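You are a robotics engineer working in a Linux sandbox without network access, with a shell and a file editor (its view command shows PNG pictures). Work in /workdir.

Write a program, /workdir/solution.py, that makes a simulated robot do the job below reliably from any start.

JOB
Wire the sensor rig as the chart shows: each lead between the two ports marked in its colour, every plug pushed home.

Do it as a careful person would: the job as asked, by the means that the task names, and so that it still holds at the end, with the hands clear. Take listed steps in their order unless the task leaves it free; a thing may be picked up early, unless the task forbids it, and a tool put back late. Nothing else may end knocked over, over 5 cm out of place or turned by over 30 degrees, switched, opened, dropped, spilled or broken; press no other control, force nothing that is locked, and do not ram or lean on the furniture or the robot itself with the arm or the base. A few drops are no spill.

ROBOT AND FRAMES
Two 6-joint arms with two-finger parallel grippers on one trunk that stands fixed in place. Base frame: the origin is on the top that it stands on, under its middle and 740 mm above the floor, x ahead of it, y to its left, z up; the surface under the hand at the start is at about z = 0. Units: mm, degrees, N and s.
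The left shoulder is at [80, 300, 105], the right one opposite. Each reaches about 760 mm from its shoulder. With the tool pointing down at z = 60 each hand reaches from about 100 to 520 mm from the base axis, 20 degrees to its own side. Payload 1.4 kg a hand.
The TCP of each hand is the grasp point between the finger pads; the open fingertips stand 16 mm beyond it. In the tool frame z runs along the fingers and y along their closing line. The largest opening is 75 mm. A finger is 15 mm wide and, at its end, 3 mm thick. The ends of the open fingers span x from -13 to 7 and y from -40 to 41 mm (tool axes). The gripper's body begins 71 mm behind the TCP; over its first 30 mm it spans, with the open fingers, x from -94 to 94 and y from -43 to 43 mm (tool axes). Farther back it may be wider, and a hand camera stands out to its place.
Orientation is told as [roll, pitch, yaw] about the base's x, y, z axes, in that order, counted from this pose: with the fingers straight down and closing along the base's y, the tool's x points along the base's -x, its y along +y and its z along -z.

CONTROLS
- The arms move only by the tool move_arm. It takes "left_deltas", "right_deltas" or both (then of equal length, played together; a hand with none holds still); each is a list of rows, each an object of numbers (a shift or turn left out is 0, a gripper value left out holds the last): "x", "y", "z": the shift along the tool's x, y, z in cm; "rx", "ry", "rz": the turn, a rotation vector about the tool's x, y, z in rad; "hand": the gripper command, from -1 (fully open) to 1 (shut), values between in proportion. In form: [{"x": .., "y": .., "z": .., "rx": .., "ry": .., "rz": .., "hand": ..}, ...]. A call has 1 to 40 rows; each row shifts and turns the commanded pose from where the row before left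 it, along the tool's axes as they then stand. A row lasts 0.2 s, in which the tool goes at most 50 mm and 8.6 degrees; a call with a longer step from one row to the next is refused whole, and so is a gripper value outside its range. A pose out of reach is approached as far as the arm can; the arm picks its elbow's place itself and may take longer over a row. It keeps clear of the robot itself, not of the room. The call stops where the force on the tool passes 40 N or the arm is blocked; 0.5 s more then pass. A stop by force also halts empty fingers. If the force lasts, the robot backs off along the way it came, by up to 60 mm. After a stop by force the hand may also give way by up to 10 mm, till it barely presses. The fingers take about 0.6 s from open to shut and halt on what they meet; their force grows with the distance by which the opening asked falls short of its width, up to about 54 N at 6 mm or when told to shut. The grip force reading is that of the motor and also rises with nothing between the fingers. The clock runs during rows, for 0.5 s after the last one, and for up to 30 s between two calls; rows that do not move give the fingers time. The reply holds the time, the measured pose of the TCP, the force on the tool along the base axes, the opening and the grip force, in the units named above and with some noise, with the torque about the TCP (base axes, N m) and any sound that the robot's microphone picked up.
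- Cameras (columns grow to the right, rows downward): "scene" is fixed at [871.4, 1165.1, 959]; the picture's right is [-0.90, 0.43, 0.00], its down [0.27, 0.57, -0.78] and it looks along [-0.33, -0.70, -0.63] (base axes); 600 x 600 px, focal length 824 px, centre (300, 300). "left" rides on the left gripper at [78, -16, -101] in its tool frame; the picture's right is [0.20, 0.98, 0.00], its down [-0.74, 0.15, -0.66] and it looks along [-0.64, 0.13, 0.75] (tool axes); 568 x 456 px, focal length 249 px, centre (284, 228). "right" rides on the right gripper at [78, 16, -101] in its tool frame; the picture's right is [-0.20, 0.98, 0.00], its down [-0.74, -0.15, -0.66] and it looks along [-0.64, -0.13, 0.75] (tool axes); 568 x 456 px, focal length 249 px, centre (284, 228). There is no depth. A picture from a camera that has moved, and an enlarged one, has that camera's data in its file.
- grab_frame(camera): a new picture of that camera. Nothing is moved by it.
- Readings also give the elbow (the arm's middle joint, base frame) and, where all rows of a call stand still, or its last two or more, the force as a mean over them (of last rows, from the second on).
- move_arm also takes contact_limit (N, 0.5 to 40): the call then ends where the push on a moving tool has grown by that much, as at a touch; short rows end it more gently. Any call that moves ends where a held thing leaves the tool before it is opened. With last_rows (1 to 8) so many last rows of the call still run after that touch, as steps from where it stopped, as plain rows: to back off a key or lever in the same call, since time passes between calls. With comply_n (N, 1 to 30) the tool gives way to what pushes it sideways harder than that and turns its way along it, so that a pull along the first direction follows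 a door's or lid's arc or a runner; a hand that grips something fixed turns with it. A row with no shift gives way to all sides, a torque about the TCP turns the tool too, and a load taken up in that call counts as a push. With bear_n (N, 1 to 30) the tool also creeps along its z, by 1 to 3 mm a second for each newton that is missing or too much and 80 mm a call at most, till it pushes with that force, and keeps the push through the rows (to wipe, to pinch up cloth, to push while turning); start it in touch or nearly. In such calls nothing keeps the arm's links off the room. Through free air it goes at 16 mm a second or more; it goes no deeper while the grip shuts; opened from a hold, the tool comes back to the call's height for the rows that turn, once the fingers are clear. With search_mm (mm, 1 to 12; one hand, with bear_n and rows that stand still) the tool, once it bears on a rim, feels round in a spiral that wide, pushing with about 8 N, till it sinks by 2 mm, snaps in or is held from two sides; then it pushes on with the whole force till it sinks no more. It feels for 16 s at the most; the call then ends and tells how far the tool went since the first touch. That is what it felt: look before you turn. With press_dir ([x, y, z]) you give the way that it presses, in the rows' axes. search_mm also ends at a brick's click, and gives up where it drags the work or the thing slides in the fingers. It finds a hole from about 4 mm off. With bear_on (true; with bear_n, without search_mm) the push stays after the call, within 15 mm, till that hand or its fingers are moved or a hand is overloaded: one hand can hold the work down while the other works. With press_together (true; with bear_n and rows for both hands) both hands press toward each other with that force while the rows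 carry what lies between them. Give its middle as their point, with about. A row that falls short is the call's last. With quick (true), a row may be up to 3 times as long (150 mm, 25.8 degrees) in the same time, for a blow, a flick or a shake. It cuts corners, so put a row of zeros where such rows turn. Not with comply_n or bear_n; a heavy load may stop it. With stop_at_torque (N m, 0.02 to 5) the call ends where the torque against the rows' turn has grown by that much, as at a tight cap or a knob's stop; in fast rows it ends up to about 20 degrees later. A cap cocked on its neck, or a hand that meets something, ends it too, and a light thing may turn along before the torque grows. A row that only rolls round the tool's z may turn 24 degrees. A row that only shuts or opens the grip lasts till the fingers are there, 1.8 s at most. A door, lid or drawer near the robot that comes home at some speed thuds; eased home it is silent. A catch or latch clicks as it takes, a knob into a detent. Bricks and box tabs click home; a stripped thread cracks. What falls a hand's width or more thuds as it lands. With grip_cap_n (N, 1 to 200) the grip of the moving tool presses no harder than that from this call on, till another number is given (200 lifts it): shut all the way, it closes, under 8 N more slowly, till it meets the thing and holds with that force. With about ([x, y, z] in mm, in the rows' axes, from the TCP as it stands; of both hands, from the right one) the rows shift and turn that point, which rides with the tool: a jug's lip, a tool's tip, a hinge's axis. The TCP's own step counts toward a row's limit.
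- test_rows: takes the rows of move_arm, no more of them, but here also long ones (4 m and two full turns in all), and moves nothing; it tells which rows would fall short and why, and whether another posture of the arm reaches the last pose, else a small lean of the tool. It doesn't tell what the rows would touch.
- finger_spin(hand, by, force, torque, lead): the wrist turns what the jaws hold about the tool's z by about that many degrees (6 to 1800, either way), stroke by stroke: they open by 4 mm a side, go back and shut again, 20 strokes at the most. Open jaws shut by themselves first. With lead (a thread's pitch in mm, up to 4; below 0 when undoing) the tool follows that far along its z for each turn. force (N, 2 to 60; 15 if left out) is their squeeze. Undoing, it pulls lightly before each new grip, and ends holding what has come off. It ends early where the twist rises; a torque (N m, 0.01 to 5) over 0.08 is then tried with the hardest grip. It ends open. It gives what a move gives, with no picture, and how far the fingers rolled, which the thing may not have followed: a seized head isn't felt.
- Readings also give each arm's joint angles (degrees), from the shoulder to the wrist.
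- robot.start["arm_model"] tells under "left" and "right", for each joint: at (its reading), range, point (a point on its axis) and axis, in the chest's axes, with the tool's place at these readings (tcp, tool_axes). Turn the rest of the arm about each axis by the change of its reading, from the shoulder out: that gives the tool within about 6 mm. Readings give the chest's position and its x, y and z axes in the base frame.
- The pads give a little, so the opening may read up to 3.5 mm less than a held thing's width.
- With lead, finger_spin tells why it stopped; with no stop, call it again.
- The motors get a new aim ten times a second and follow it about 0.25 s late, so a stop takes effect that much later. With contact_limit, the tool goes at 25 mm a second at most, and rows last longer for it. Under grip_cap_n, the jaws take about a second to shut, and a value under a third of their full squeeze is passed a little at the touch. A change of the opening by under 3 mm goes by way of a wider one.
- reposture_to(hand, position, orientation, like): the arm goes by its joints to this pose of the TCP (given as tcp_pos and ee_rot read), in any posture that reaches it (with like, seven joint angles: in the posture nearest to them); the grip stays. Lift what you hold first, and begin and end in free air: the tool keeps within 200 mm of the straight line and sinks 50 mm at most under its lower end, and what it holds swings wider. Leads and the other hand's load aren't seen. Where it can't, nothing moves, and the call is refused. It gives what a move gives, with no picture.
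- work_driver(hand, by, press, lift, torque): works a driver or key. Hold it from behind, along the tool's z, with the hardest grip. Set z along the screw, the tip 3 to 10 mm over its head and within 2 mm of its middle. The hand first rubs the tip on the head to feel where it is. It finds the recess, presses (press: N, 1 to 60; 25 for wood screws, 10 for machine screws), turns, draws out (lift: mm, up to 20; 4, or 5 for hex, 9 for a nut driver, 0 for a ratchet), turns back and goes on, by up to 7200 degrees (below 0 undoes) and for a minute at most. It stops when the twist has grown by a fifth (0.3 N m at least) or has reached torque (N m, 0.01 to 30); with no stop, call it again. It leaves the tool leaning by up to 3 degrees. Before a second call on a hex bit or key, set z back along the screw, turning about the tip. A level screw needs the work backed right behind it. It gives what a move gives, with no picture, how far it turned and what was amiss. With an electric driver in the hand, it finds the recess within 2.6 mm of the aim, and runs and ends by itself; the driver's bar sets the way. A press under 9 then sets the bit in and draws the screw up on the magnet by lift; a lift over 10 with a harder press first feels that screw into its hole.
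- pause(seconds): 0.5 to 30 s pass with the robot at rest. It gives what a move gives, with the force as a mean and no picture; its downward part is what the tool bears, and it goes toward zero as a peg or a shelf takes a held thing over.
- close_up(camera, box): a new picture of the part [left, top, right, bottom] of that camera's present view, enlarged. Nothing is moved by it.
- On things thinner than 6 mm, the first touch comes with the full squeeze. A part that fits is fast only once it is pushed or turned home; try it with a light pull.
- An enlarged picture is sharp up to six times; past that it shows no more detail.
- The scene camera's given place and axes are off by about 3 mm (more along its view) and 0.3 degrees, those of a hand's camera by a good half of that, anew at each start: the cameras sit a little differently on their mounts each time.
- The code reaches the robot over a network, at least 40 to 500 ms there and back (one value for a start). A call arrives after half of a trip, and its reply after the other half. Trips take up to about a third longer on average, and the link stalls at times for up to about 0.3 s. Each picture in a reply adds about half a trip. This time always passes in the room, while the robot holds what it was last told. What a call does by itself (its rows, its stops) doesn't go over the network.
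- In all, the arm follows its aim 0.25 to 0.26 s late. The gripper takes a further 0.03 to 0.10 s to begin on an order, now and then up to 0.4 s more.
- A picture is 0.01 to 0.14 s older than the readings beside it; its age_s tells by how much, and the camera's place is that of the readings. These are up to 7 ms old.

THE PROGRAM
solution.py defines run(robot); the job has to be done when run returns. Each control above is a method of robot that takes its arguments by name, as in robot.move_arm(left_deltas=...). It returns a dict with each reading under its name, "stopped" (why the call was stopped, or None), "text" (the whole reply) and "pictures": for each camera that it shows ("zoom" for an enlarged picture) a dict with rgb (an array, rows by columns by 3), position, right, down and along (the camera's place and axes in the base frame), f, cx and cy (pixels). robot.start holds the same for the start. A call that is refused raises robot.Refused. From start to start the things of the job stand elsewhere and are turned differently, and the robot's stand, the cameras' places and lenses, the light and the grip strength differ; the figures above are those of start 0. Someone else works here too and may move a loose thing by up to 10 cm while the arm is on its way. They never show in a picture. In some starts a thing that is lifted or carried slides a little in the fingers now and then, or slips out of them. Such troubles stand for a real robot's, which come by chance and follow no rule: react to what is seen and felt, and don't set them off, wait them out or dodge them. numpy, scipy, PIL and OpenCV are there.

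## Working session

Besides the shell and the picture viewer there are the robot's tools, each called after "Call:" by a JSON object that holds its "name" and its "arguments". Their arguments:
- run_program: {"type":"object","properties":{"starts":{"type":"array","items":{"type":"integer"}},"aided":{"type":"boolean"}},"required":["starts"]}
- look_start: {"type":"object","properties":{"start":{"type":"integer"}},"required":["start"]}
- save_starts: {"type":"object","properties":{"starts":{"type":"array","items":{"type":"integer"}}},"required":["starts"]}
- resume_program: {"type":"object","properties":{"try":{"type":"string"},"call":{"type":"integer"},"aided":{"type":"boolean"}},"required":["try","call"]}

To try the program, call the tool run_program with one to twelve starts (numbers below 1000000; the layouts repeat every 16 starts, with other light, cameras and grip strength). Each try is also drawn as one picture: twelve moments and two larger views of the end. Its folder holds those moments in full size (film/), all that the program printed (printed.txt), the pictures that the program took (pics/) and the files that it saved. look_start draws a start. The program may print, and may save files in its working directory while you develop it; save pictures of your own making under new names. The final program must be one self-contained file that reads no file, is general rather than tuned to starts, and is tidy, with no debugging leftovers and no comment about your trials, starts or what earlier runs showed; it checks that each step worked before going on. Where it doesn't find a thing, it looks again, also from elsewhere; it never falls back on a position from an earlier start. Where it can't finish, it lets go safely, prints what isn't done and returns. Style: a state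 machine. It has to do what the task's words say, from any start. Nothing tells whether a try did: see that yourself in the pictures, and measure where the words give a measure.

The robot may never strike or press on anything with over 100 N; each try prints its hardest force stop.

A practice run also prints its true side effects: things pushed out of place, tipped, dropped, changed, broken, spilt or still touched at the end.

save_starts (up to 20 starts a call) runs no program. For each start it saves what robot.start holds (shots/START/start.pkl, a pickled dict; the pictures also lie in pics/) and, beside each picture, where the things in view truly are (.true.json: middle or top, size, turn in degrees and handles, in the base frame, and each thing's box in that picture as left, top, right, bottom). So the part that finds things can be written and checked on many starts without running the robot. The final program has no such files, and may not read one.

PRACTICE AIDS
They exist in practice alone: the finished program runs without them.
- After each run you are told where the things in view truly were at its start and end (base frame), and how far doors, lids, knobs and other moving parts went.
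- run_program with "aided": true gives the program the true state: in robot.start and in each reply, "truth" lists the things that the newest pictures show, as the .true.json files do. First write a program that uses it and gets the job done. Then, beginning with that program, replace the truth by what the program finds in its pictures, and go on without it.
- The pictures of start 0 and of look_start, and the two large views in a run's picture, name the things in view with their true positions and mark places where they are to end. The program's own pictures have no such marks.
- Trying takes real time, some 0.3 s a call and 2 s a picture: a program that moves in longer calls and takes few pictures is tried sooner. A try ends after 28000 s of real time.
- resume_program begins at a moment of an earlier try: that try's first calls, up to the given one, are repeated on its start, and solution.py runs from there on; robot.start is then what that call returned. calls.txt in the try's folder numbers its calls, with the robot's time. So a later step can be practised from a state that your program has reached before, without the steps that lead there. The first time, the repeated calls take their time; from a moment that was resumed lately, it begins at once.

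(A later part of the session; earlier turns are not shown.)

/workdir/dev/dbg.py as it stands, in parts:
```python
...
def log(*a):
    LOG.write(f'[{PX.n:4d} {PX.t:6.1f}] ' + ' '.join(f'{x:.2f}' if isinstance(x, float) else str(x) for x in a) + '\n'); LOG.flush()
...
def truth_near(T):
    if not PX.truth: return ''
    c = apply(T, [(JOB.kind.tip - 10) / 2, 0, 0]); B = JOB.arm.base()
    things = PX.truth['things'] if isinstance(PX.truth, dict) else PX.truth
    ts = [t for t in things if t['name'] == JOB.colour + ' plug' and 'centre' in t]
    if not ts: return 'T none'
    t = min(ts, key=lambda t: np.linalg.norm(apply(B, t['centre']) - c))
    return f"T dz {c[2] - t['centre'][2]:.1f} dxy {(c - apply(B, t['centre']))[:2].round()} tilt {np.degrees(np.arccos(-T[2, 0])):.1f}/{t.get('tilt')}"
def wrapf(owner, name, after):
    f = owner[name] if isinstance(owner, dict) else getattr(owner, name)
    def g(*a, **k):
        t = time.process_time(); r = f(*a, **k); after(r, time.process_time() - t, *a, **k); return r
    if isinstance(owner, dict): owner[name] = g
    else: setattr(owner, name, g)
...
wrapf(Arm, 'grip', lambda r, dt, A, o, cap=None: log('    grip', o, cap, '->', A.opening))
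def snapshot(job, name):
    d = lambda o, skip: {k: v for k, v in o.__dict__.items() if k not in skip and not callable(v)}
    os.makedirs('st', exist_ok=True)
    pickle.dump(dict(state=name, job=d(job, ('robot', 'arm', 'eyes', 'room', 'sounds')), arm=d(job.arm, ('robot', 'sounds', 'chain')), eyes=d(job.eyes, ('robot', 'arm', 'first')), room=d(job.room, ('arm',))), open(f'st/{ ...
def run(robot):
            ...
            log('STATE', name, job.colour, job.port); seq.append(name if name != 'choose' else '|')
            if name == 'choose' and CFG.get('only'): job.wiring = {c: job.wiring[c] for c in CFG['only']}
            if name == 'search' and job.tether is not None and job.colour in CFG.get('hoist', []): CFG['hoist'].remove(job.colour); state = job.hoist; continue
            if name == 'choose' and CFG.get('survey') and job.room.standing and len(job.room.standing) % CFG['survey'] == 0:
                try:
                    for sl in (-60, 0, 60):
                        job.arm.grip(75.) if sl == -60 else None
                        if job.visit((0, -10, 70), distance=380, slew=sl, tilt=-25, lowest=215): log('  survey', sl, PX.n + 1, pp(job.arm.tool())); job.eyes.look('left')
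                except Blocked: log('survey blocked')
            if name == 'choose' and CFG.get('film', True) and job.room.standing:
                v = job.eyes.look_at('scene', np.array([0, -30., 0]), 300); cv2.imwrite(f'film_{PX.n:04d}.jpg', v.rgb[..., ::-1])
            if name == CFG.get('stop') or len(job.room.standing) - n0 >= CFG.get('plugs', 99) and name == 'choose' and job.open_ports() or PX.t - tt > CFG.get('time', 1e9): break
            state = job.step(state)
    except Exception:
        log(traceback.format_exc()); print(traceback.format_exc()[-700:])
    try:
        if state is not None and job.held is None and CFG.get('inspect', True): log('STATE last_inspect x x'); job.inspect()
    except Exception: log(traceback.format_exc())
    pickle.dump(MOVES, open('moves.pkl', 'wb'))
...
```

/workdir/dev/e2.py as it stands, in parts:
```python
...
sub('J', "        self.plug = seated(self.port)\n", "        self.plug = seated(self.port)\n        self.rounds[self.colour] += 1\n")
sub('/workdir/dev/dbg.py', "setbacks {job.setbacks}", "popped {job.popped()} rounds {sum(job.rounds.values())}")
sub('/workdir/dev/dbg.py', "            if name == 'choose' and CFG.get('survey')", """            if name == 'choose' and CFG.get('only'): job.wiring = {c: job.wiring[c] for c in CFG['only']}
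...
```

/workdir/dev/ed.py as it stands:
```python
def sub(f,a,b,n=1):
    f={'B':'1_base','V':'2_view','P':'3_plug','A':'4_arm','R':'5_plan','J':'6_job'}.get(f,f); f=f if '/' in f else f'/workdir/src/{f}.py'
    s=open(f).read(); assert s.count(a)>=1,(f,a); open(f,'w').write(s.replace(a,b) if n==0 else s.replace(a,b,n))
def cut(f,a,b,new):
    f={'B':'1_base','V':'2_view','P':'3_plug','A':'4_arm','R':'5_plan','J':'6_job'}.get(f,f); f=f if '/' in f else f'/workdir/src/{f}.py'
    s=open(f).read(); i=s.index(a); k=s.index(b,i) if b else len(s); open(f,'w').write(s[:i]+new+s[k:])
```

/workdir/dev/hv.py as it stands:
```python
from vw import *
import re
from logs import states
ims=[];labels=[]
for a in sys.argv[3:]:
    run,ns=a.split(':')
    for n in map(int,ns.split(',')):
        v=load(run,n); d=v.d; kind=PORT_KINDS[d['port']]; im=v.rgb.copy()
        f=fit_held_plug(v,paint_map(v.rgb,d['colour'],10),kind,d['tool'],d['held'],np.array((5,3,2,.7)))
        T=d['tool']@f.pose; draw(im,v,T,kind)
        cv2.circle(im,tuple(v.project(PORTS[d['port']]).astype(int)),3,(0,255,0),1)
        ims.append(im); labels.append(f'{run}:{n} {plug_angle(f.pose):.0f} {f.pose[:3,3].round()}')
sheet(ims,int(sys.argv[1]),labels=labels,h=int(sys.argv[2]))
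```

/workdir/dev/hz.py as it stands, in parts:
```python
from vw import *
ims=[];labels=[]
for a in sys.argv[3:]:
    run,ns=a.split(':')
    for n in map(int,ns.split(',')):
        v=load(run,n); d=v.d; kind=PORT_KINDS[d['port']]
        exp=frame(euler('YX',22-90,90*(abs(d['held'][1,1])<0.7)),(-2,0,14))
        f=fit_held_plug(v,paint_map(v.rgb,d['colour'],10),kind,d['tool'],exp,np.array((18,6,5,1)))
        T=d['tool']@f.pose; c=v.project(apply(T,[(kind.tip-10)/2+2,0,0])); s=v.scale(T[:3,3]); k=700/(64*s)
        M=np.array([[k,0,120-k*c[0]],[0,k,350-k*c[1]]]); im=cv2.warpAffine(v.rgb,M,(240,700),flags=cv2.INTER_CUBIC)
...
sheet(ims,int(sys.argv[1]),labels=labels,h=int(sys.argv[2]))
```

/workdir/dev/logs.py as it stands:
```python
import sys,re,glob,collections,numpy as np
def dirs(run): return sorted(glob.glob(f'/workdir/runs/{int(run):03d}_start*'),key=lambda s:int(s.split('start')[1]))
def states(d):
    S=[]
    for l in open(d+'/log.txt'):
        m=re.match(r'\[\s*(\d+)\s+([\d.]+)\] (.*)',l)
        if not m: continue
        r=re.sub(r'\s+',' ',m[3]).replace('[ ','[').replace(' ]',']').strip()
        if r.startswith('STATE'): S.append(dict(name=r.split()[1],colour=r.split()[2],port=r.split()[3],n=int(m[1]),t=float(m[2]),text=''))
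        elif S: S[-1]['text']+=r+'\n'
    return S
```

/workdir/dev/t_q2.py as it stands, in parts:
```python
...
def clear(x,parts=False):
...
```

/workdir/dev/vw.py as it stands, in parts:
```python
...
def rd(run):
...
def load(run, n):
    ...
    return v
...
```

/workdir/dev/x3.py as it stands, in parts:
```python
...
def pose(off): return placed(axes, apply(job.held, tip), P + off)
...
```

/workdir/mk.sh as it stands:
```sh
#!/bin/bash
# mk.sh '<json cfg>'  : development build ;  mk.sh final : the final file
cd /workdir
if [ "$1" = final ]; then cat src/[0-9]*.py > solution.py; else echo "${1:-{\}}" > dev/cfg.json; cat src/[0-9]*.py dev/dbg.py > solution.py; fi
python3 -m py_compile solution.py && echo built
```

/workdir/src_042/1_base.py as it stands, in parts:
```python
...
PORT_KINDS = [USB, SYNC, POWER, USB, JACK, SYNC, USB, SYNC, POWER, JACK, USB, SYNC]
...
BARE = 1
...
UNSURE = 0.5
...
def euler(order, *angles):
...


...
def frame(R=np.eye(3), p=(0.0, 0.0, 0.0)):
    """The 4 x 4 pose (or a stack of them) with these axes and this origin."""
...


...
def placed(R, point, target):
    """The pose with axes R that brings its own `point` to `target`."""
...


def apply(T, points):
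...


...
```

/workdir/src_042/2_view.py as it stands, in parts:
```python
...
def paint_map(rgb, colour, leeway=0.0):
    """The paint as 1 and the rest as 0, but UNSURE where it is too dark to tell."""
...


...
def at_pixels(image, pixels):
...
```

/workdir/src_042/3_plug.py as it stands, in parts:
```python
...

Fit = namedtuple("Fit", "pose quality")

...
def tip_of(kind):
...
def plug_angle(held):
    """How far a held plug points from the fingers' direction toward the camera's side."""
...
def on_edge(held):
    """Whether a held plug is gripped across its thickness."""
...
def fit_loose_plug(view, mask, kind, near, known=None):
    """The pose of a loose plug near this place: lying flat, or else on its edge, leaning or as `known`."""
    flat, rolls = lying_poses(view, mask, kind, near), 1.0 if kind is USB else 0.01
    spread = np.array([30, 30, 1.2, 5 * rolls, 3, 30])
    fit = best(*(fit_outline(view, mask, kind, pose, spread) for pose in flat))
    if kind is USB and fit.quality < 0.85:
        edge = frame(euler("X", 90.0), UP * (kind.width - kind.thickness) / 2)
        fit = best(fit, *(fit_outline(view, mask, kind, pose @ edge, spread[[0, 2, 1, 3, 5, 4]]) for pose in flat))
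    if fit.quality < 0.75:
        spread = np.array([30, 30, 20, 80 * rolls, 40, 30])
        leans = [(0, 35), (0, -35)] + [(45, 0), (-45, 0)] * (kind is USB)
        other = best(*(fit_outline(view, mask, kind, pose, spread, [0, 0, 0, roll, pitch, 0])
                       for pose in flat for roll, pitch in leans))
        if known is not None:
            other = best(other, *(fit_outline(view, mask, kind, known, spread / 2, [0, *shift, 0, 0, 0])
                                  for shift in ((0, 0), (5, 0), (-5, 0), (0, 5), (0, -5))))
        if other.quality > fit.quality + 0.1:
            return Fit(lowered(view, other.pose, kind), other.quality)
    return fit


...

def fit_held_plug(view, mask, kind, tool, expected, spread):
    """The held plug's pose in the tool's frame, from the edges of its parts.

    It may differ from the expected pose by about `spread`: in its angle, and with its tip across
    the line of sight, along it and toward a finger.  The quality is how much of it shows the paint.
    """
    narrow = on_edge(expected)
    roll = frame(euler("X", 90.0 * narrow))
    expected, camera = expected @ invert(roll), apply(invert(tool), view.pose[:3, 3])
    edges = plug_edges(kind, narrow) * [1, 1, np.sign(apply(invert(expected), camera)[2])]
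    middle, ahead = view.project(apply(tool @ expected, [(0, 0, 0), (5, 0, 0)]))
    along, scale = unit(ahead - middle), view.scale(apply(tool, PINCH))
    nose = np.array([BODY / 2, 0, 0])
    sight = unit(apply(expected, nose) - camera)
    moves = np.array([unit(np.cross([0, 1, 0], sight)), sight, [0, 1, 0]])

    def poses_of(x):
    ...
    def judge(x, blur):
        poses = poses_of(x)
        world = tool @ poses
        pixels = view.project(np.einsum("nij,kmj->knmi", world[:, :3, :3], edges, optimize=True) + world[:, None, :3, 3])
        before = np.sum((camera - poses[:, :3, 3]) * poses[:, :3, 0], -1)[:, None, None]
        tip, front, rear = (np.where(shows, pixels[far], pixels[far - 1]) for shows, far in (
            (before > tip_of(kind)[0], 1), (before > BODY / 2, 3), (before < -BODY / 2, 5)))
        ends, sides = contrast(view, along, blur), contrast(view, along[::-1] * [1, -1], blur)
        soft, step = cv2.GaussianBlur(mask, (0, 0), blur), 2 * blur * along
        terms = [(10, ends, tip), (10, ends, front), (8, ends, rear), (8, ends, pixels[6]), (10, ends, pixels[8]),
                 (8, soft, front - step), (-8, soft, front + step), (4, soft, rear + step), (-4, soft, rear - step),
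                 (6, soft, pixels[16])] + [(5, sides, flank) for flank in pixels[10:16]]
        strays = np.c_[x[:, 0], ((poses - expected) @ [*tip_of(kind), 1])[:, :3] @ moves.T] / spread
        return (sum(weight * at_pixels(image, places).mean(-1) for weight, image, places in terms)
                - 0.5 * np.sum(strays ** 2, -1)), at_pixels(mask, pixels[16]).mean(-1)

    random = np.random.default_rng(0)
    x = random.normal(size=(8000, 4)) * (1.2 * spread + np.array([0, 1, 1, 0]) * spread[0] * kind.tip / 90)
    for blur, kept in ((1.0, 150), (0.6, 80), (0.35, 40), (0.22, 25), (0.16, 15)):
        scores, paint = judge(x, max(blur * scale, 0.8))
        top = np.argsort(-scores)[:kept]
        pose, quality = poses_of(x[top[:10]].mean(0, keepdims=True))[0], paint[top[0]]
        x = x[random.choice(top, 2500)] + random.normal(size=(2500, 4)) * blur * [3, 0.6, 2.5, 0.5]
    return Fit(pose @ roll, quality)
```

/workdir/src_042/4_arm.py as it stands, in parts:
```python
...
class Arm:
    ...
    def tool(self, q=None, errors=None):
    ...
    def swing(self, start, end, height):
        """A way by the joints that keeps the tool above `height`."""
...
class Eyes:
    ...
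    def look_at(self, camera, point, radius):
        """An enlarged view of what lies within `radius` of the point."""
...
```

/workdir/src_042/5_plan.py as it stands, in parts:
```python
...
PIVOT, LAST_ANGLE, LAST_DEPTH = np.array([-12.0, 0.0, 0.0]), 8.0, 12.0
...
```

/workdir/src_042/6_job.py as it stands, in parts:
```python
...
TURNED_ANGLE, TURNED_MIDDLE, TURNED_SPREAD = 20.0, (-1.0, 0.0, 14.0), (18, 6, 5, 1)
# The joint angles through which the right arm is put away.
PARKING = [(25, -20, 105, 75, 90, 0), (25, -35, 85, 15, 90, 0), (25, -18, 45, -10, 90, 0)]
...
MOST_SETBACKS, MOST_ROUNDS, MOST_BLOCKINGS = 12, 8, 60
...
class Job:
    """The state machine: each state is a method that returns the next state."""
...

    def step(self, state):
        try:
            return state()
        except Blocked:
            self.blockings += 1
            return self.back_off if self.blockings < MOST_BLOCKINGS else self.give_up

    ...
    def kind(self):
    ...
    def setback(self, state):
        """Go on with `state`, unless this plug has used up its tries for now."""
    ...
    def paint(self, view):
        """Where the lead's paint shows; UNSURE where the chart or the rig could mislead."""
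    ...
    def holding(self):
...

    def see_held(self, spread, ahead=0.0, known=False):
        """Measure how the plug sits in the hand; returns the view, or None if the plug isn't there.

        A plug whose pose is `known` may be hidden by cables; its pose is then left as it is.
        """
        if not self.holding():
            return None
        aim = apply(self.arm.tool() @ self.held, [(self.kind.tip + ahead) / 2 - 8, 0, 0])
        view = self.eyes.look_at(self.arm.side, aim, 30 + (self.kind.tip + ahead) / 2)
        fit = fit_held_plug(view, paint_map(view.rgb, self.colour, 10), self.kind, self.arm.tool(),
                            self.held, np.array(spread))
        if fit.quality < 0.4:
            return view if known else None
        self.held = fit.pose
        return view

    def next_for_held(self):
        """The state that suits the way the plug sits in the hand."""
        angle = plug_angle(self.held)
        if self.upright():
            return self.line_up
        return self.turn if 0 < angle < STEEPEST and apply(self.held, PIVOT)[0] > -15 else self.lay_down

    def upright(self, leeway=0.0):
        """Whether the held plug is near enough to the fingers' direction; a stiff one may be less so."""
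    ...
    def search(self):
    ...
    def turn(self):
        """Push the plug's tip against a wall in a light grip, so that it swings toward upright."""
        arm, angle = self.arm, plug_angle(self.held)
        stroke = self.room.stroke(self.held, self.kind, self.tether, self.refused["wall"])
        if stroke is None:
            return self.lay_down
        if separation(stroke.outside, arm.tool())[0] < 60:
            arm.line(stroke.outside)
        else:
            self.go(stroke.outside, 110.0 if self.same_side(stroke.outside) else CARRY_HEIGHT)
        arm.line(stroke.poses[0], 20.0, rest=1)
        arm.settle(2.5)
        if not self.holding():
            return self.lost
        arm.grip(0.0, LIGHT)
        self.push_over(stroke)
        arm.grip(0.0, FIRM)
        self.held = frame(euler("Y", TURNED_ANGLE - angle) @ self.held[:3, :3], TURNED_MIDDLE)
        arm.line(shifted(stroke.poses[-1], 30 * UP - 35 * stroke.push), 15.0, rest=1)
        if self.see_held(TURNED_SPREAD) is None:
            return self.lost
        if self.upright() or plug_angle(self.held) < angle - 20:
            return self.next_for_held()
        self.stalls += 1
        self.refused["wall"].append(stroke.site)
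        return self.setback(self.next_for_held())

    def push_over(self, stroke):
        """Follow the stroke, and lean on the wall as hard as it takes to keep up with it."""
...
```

```bash
cd /workdir/dev && cat > e.py <<'E'
from ed import *
sub('P','''Fit = namedtuple("Fit", "pose quality")''','''Fit = namedtuple("Fit", "pose quality score", defaults=[0.0])''')
sub('P','''def fit_held_plug(view, mask, kind, tool, expected, spread):''','''def fit_held_plug(view, colour, kind, tool, expected, spread):''')
sub('P','''    the line of sight, along it and toward a finger.  The quality is how much of it shows the paint.
    """
    narrow = on_edge(expected)
''','''    the line of sight, along it and toward a finger.  The quality is how much of it shows the paint;
    what another lead hides counts by half.
    """
    mask, narrow = paint_map(view.rgb, colour, 10), on_edge(expected)
    shown = np.maximum(mask, UNSURE * (view.labels > BARE))
''')
sub('P','''at_pixels(mask, pixels[16]).mean(-1)

''','''at_pixels(shown, pixels[16]).mean(-1)

''')
sub('P','''        pose, quality = poses_of(x[top[:10]].mean(0, keepdims=True))[0], paint[top[0]]
''','''        fit = Fit(poses_of(x[top[:10]].mean(0, keepdims=True))[0] @ roll, paint[top[0]], scores[top[0]])
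''')
sub('P','''    return Fit(pose @ roll, quality)''','''    return fit''')
cut('J','    def see_held(','    def next_for_held','''    def see_held(self, spread, ahead=0.0, known=False, others=()):
        """Measure how the plug sits in the hand; returns the view, or None if the plug isn't there.

        It is looked for near the pose that it had, and near the `others`.  A plug whose pose is
        `known` may be hidden by cables; its pose is then left as it is.
        """
        if not self.holding():
            return None
        guesses, length = [self.held, *others], (self.kind.tip + ahead) / 2
        aim = apply(self.arm.tool() @ np.mean(guesses, 0), [length - 8, 0, 0])
        view = self.eyes.look_at(self.arm.side, aim, 30 + length + 6 * len(others))
        fit = max((fit_held_plug(view, self.colour, self.kind, self.arm.tool(), guess, np.array(spread))
                   for guess in guesses), key=lambda fit: fit.score)
        if fit.quality < 0.4:
            return view if known else None
        self.held = fit.pose
        return view

''')
sub('J','''        self.held = frame(euler("Y", TURNED_ANGLE - angle) @ self.held[:3, :3], TURNED_MIDDLE)
''','''        stuck = placed(euler("Y", min(STUCK_ANGLE - angle, 0)) @ self.held[:3, :3], PIVOT, apply(self.held, PIVOT))
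        self.held = frame(euler("Y", TURNED_ANGLE - angle) @ self.held[:3, :3], TURNED_MIDDLE)
''')
sub('J','''        if self.see_held(TURNED_SPREAD) is None:
            return self.lost
        if self.upright() or''','''        if self.see_held(TURNED_SPREAD, others=[stuck]) is None:
            return self.lost
        if self.upright() or''')
sub('J','''        return self.setback(self.next_for_held())

    def push_over''','''        return self.setback(self.next_for_held() if self.stalls < 2 or self.upright() else self.lay_down)

    def push_over''')
sub('J','''# The joint angles through''','''# The angle near which a plug stays that the turn has failed to swing.
STUCK_ANGLE = 58.0
# The joint angles through''')
E
python3 e.py; grep -n "fit_held_plug" *.py ../src/*.py | grep -v "^t_\|^x\|^e[0-9]"
```

```text
dbg.py:49:wrapf(G, 'fit_held_plug', lambda r, dt, v, m, k, *a: log(f'  held v{v.n} q {r.quality:.2f} phi {plug_angle(a[1]):.0f}>{plug_angle(r.pose):.1f} c', r.pose[:3, 3], 'tip', apply(r.pose, tip_of(k)), 'o', JOB.arm.opening, f'({dt:.1f}s)', truth_near(JOB.arm.tool() @ r.pose)))
e.py:3:sub('P','''def fit_held_plug(view, mask, kind, tool, expected, spread):''','''def fit_held_plug(view, colour, kind, tool, expected, spread):''')
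e.py:33:        fit = max((fit_held_plug(view, self.colour, self.kind, self.arm.tool(), guess, np.array(spread))
hb.py:32:    f=fit_held_plug(v,paint_map(v.rgb,d['colour'],10),kind,d['tool'],exp,np.array(SPREAD))
hv.py:9:        f=fit_held_plug(v,paint_map(v.rgb,d['colour'],10),kind,d['tool'],d['held'],np.array((5,3,2,.7)))
hz.py:8:        f=fit_held_plug(v,paint_map(v.rgb,d['colour'],10),kind,d['tool'],exp,np.array((18,6,5,1)))
../src/3_plug.py:276:def fit_held_plug(view, colour, kind, tool, expected, spread):
../src/6_job.py:142:        fit = max((fit_held_plug(view, self.colour, self.kind, self.arm.tool(), guess, np.array(spread))
```

```bash
cd /workdir/dev && python3 - <<'E'
s=open('dbg.py').read()
i=s.index("wrapf(G, 'fit_held_plug'"); j=s.index("\n",i)
s=s[:i]+'''FITS = []
wrapf(G, 'fit_held_plug', lambda r, dt, v, m, k, *a: FITS.append((r, dt, v, k, a[1])))
def log_fits(*_, **__):
    for n, (r, dt, v, k, e) in enumerate(sorted(FITS, key=lambda f: -f[0].score)):
        log(f'  {"alt" if n else "held"} v{v.n} q {r.quality:.2f} phi {plug_angle(e):.0f}>{plug_angle(r.pose):.1f} c', r.pose[:3, 3], 'tip', apply(r.pose, tip_of(k)), 'o', JOB.arm.opening, f'({dt:.1f}s) sc {r.score:.0f}', truth_near(JOB.arm.tool() @ r.pose))
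    FITS.clear()
wrapf(Job, 'see_held', log_fits)'''+s[j:]
open('dbg.py','w').write(s)
for f in ('hb.py','hv.py','hz.py'):
    s=open(f).read().replace("paint_map(v.rgb,d['colour'],10)","d['colour']"); open(f,'w').write(s)
E
cat > t_two.py <<'E'
from vw import *
from logs import *
cv2.setNumThreads(1)
import snap
L=[]
for run in sys.argv[1:]:
    for dd in dirs(run):
        for s in states(dd):
            if s['name']!='turn': continue
            m=re.search(r'held v(\d+) q (\S+) phi \S+>(\S+).*tilt (\S+)/(\S+)',s['text'])
            if m: L.append((f"{run}_{dd.split('start')[1]}",s['n'],int(m[1]),m[5]))
def one(e):
    key,n0,n,tilt=e; v=load(key,n); d=v.d; kind=PORT_KINDS[d['port']]
    before=pickle.load(open(f'{rd(key)}/st/{n0:04d}.pkl','rb'))['job']['held']; angle=plug_angle(before)
    stuck=placed(euler("Y",min(STUCK_ANGLE-angle,0))@before[:3,:3],PIVOT,apply(before,PIVOT))
    f=[fit_held_plug(v,d['colour'],kind,d['tool'],g,np.array(TURNED_SPREAD)) for g in (d['held'],stuck)]
    t=[np.degrees(np.arccos(-(d['tool']@x.pose)[2,0])) for x in f]
    return e,d['colour'],angle,[(round(x.score,1),round(float(x.quality),2),round(plug_angle(x.pose)),round(a)) for x,a in zip(f,t)]
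from multiprocessing import Pool
R=Pool(2).map(one,L); print(len(R))
for e,c,a,f in R:
    if f[1][0]>f[0][0] and abs(f[1][2]-f[0][2])>6 or (e[3]!='None' and abs(f[0][3]-float(e[3]))>12): print(e,c,round(a),f)
E
python3 t_two.py 40 42
```

```text
155
('40_0', 539, 556, '8') purple 29 [(np.float64(34.3), 0.83, 15, 25), (np.float64(34.2), 0.83, 14, 24)]
('40_1', 218, 236, '41') yellow 86 [(np.float64(42.5), 1.0, -12, 11), (np.float64(49.8), 1.0, 59, 60)]
('40_2', 558, 574, '35') purple 65 [(np.float64(33.4), 1.0, 0, 9), (np.float64(30.3), 1.0, 43, 52)]
('40_6', 66, 80, '39') red 67 [(np.float64(36.2), 1.0, 26, 35), (np.float64(39.3), 1.0, 72, 81)]
('40_6', 212, 229, '24') yellow 85 [(np.float64(35.7), 1.0, -11, 2), (np.float64(32.5), 1.0, 53, 62)]
('40_8', 255, 270, '12') green 77 [(np.float64(23.1), 0.19, 14, 23), (np.float64(24.7), 1.0, 39, 48)]
('40_8', 311, 327, '29') green 92 [(np.float64(31.7), 0.5, 9, 19), (np.float64(32.5), 0.83, 73, 82)]
('40_8', 349, 363, '57') green 44 [(np.float64(30.9), 1.0, 36, 44), (np.float64(25.4), 1.0, 47, 55)]
('40_8', 379, 397, '10') green 86 [(np.float64(36.0), 1.0, 47, 56), (np.float64(32.7), 1.0, 42, 52)]
('40_9', 62, 80, '22') red 63 [(np.float64(34.9), 1.0, 5, 7), (np.float64(24.5), 1.0, 60, 62)]
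('42_2', 83, 119, '22') purple 85 [(np.float64(28.3), 1.0, 24, 33), (np.float64(28.7), 1.0, 57, 66)]
('42_4', 98, 119, '66') blue 85 [(np.float64(38.3), 1.0, 44, 48), (np.float64(48.4), 1.0, 62, 66)]
('42_4', 119, 131, '65') blue 44 [(np.float64(39.3), 1.0, 44, 47), (np.float64(47.0), 1.0, 48, 51)]
('42_4', 131, 142, '65') blue 44 [(np.float64(40.3), 1.0, 44, 47), (np.float64(47.8), 1.0, 59, 61)]
('42_4', 142, 154, '65') blue 44 [(np.float64(40.4), 1.0, 43, 46), (np.float64(47.1), 1.0, 51, 54)]
('42_4', 154, 169, '53') blue 43 [(np.float64(40.3), 1.0, 25, 15), (np.float64(44.2), 1.0, 59, 49)]
('42_4', 184, 197, '56') blue 46 [(np.float64(40.6), 1.0, 51, 41), (np.float64(49.8), 1.0, 63, 53)]
('42_4', 197, 208, '56') blue 51 [(np.float64(40.5), 1.0, 7, 4), (np.float64(51.4), 1.0, 60, 50)]
```

```bash
cd /workdir/dev && cat > e.py <<'E'
from ed import *
cut('J','    def see_held(','    def next_for_held','''    def see_held(self, spread, ahead=0.0, known=False, others=()):
        """Measure how the plug sits in the hand; returns the view, or None if the plug isn't there.

        It is looked for near the pose that it had, and near the less likely `others`.  A plug whose
        pose is `known` may be hidden by cables; its pose is then left as it is.
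        """
        if not self.holding():
            return None
        guesses, length = [self.held, *others], (self.kind.tip + ahead) / 2
        aim = apply(self.arm.tool() @ np.mean(guesses, 0), [length - 8, 0, 0])
        view = self.eyes.look_at(self.arm.side, aim, 30 + length + 6 * len(others))
        fits = [fit_held_plug(view, self.colour, self.kind, self.arm.tool(), guess, np.array(spread))
                for guess in guesses]
        fit = max(fits, key=lambda fit: fit.score + 3.5 * (fit is fits[0]))
        if fit.quality < 0.4:
            return view if known else None
        self.held = fit.pose
        return view

''')
sub('J','''        except Blocked:
            self.blockings += 1
''','''        except (Blocked, ValueError):
            self.blockings += 1
''')
sub('J','''    def step(self, state):
''','''    def step(self, state):
        """Run one state; a stop of the arm, or a fit that has no solution, leads to a fresh try."""
''')
sub('/workdir/dev/dbg.py',"key=lambda f: -f[0].score)","key=lambda f: -f[0].score - 3.5 * (f is FITS[0]))")
sub('/workdir/dev/dbg.py',"def snapshot(job, name):","""_back_off = Job.back_off
def _step(self, state):
    try: return state()
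    except (Blocked, ValueError) as e:
        if not isinstance(e, Blocked): log('VALUEERROR', traceback.format_exc())
        self.blockings += 1
        return self.back_off if self.blockings < MOST_BLOCKINGS else self.give_up
Job.step = _step
def snapshot(job, name):""")
E
python3 e.py; cd ..; ./mk.sh '{"time": 3000}'
```

```text
built
```

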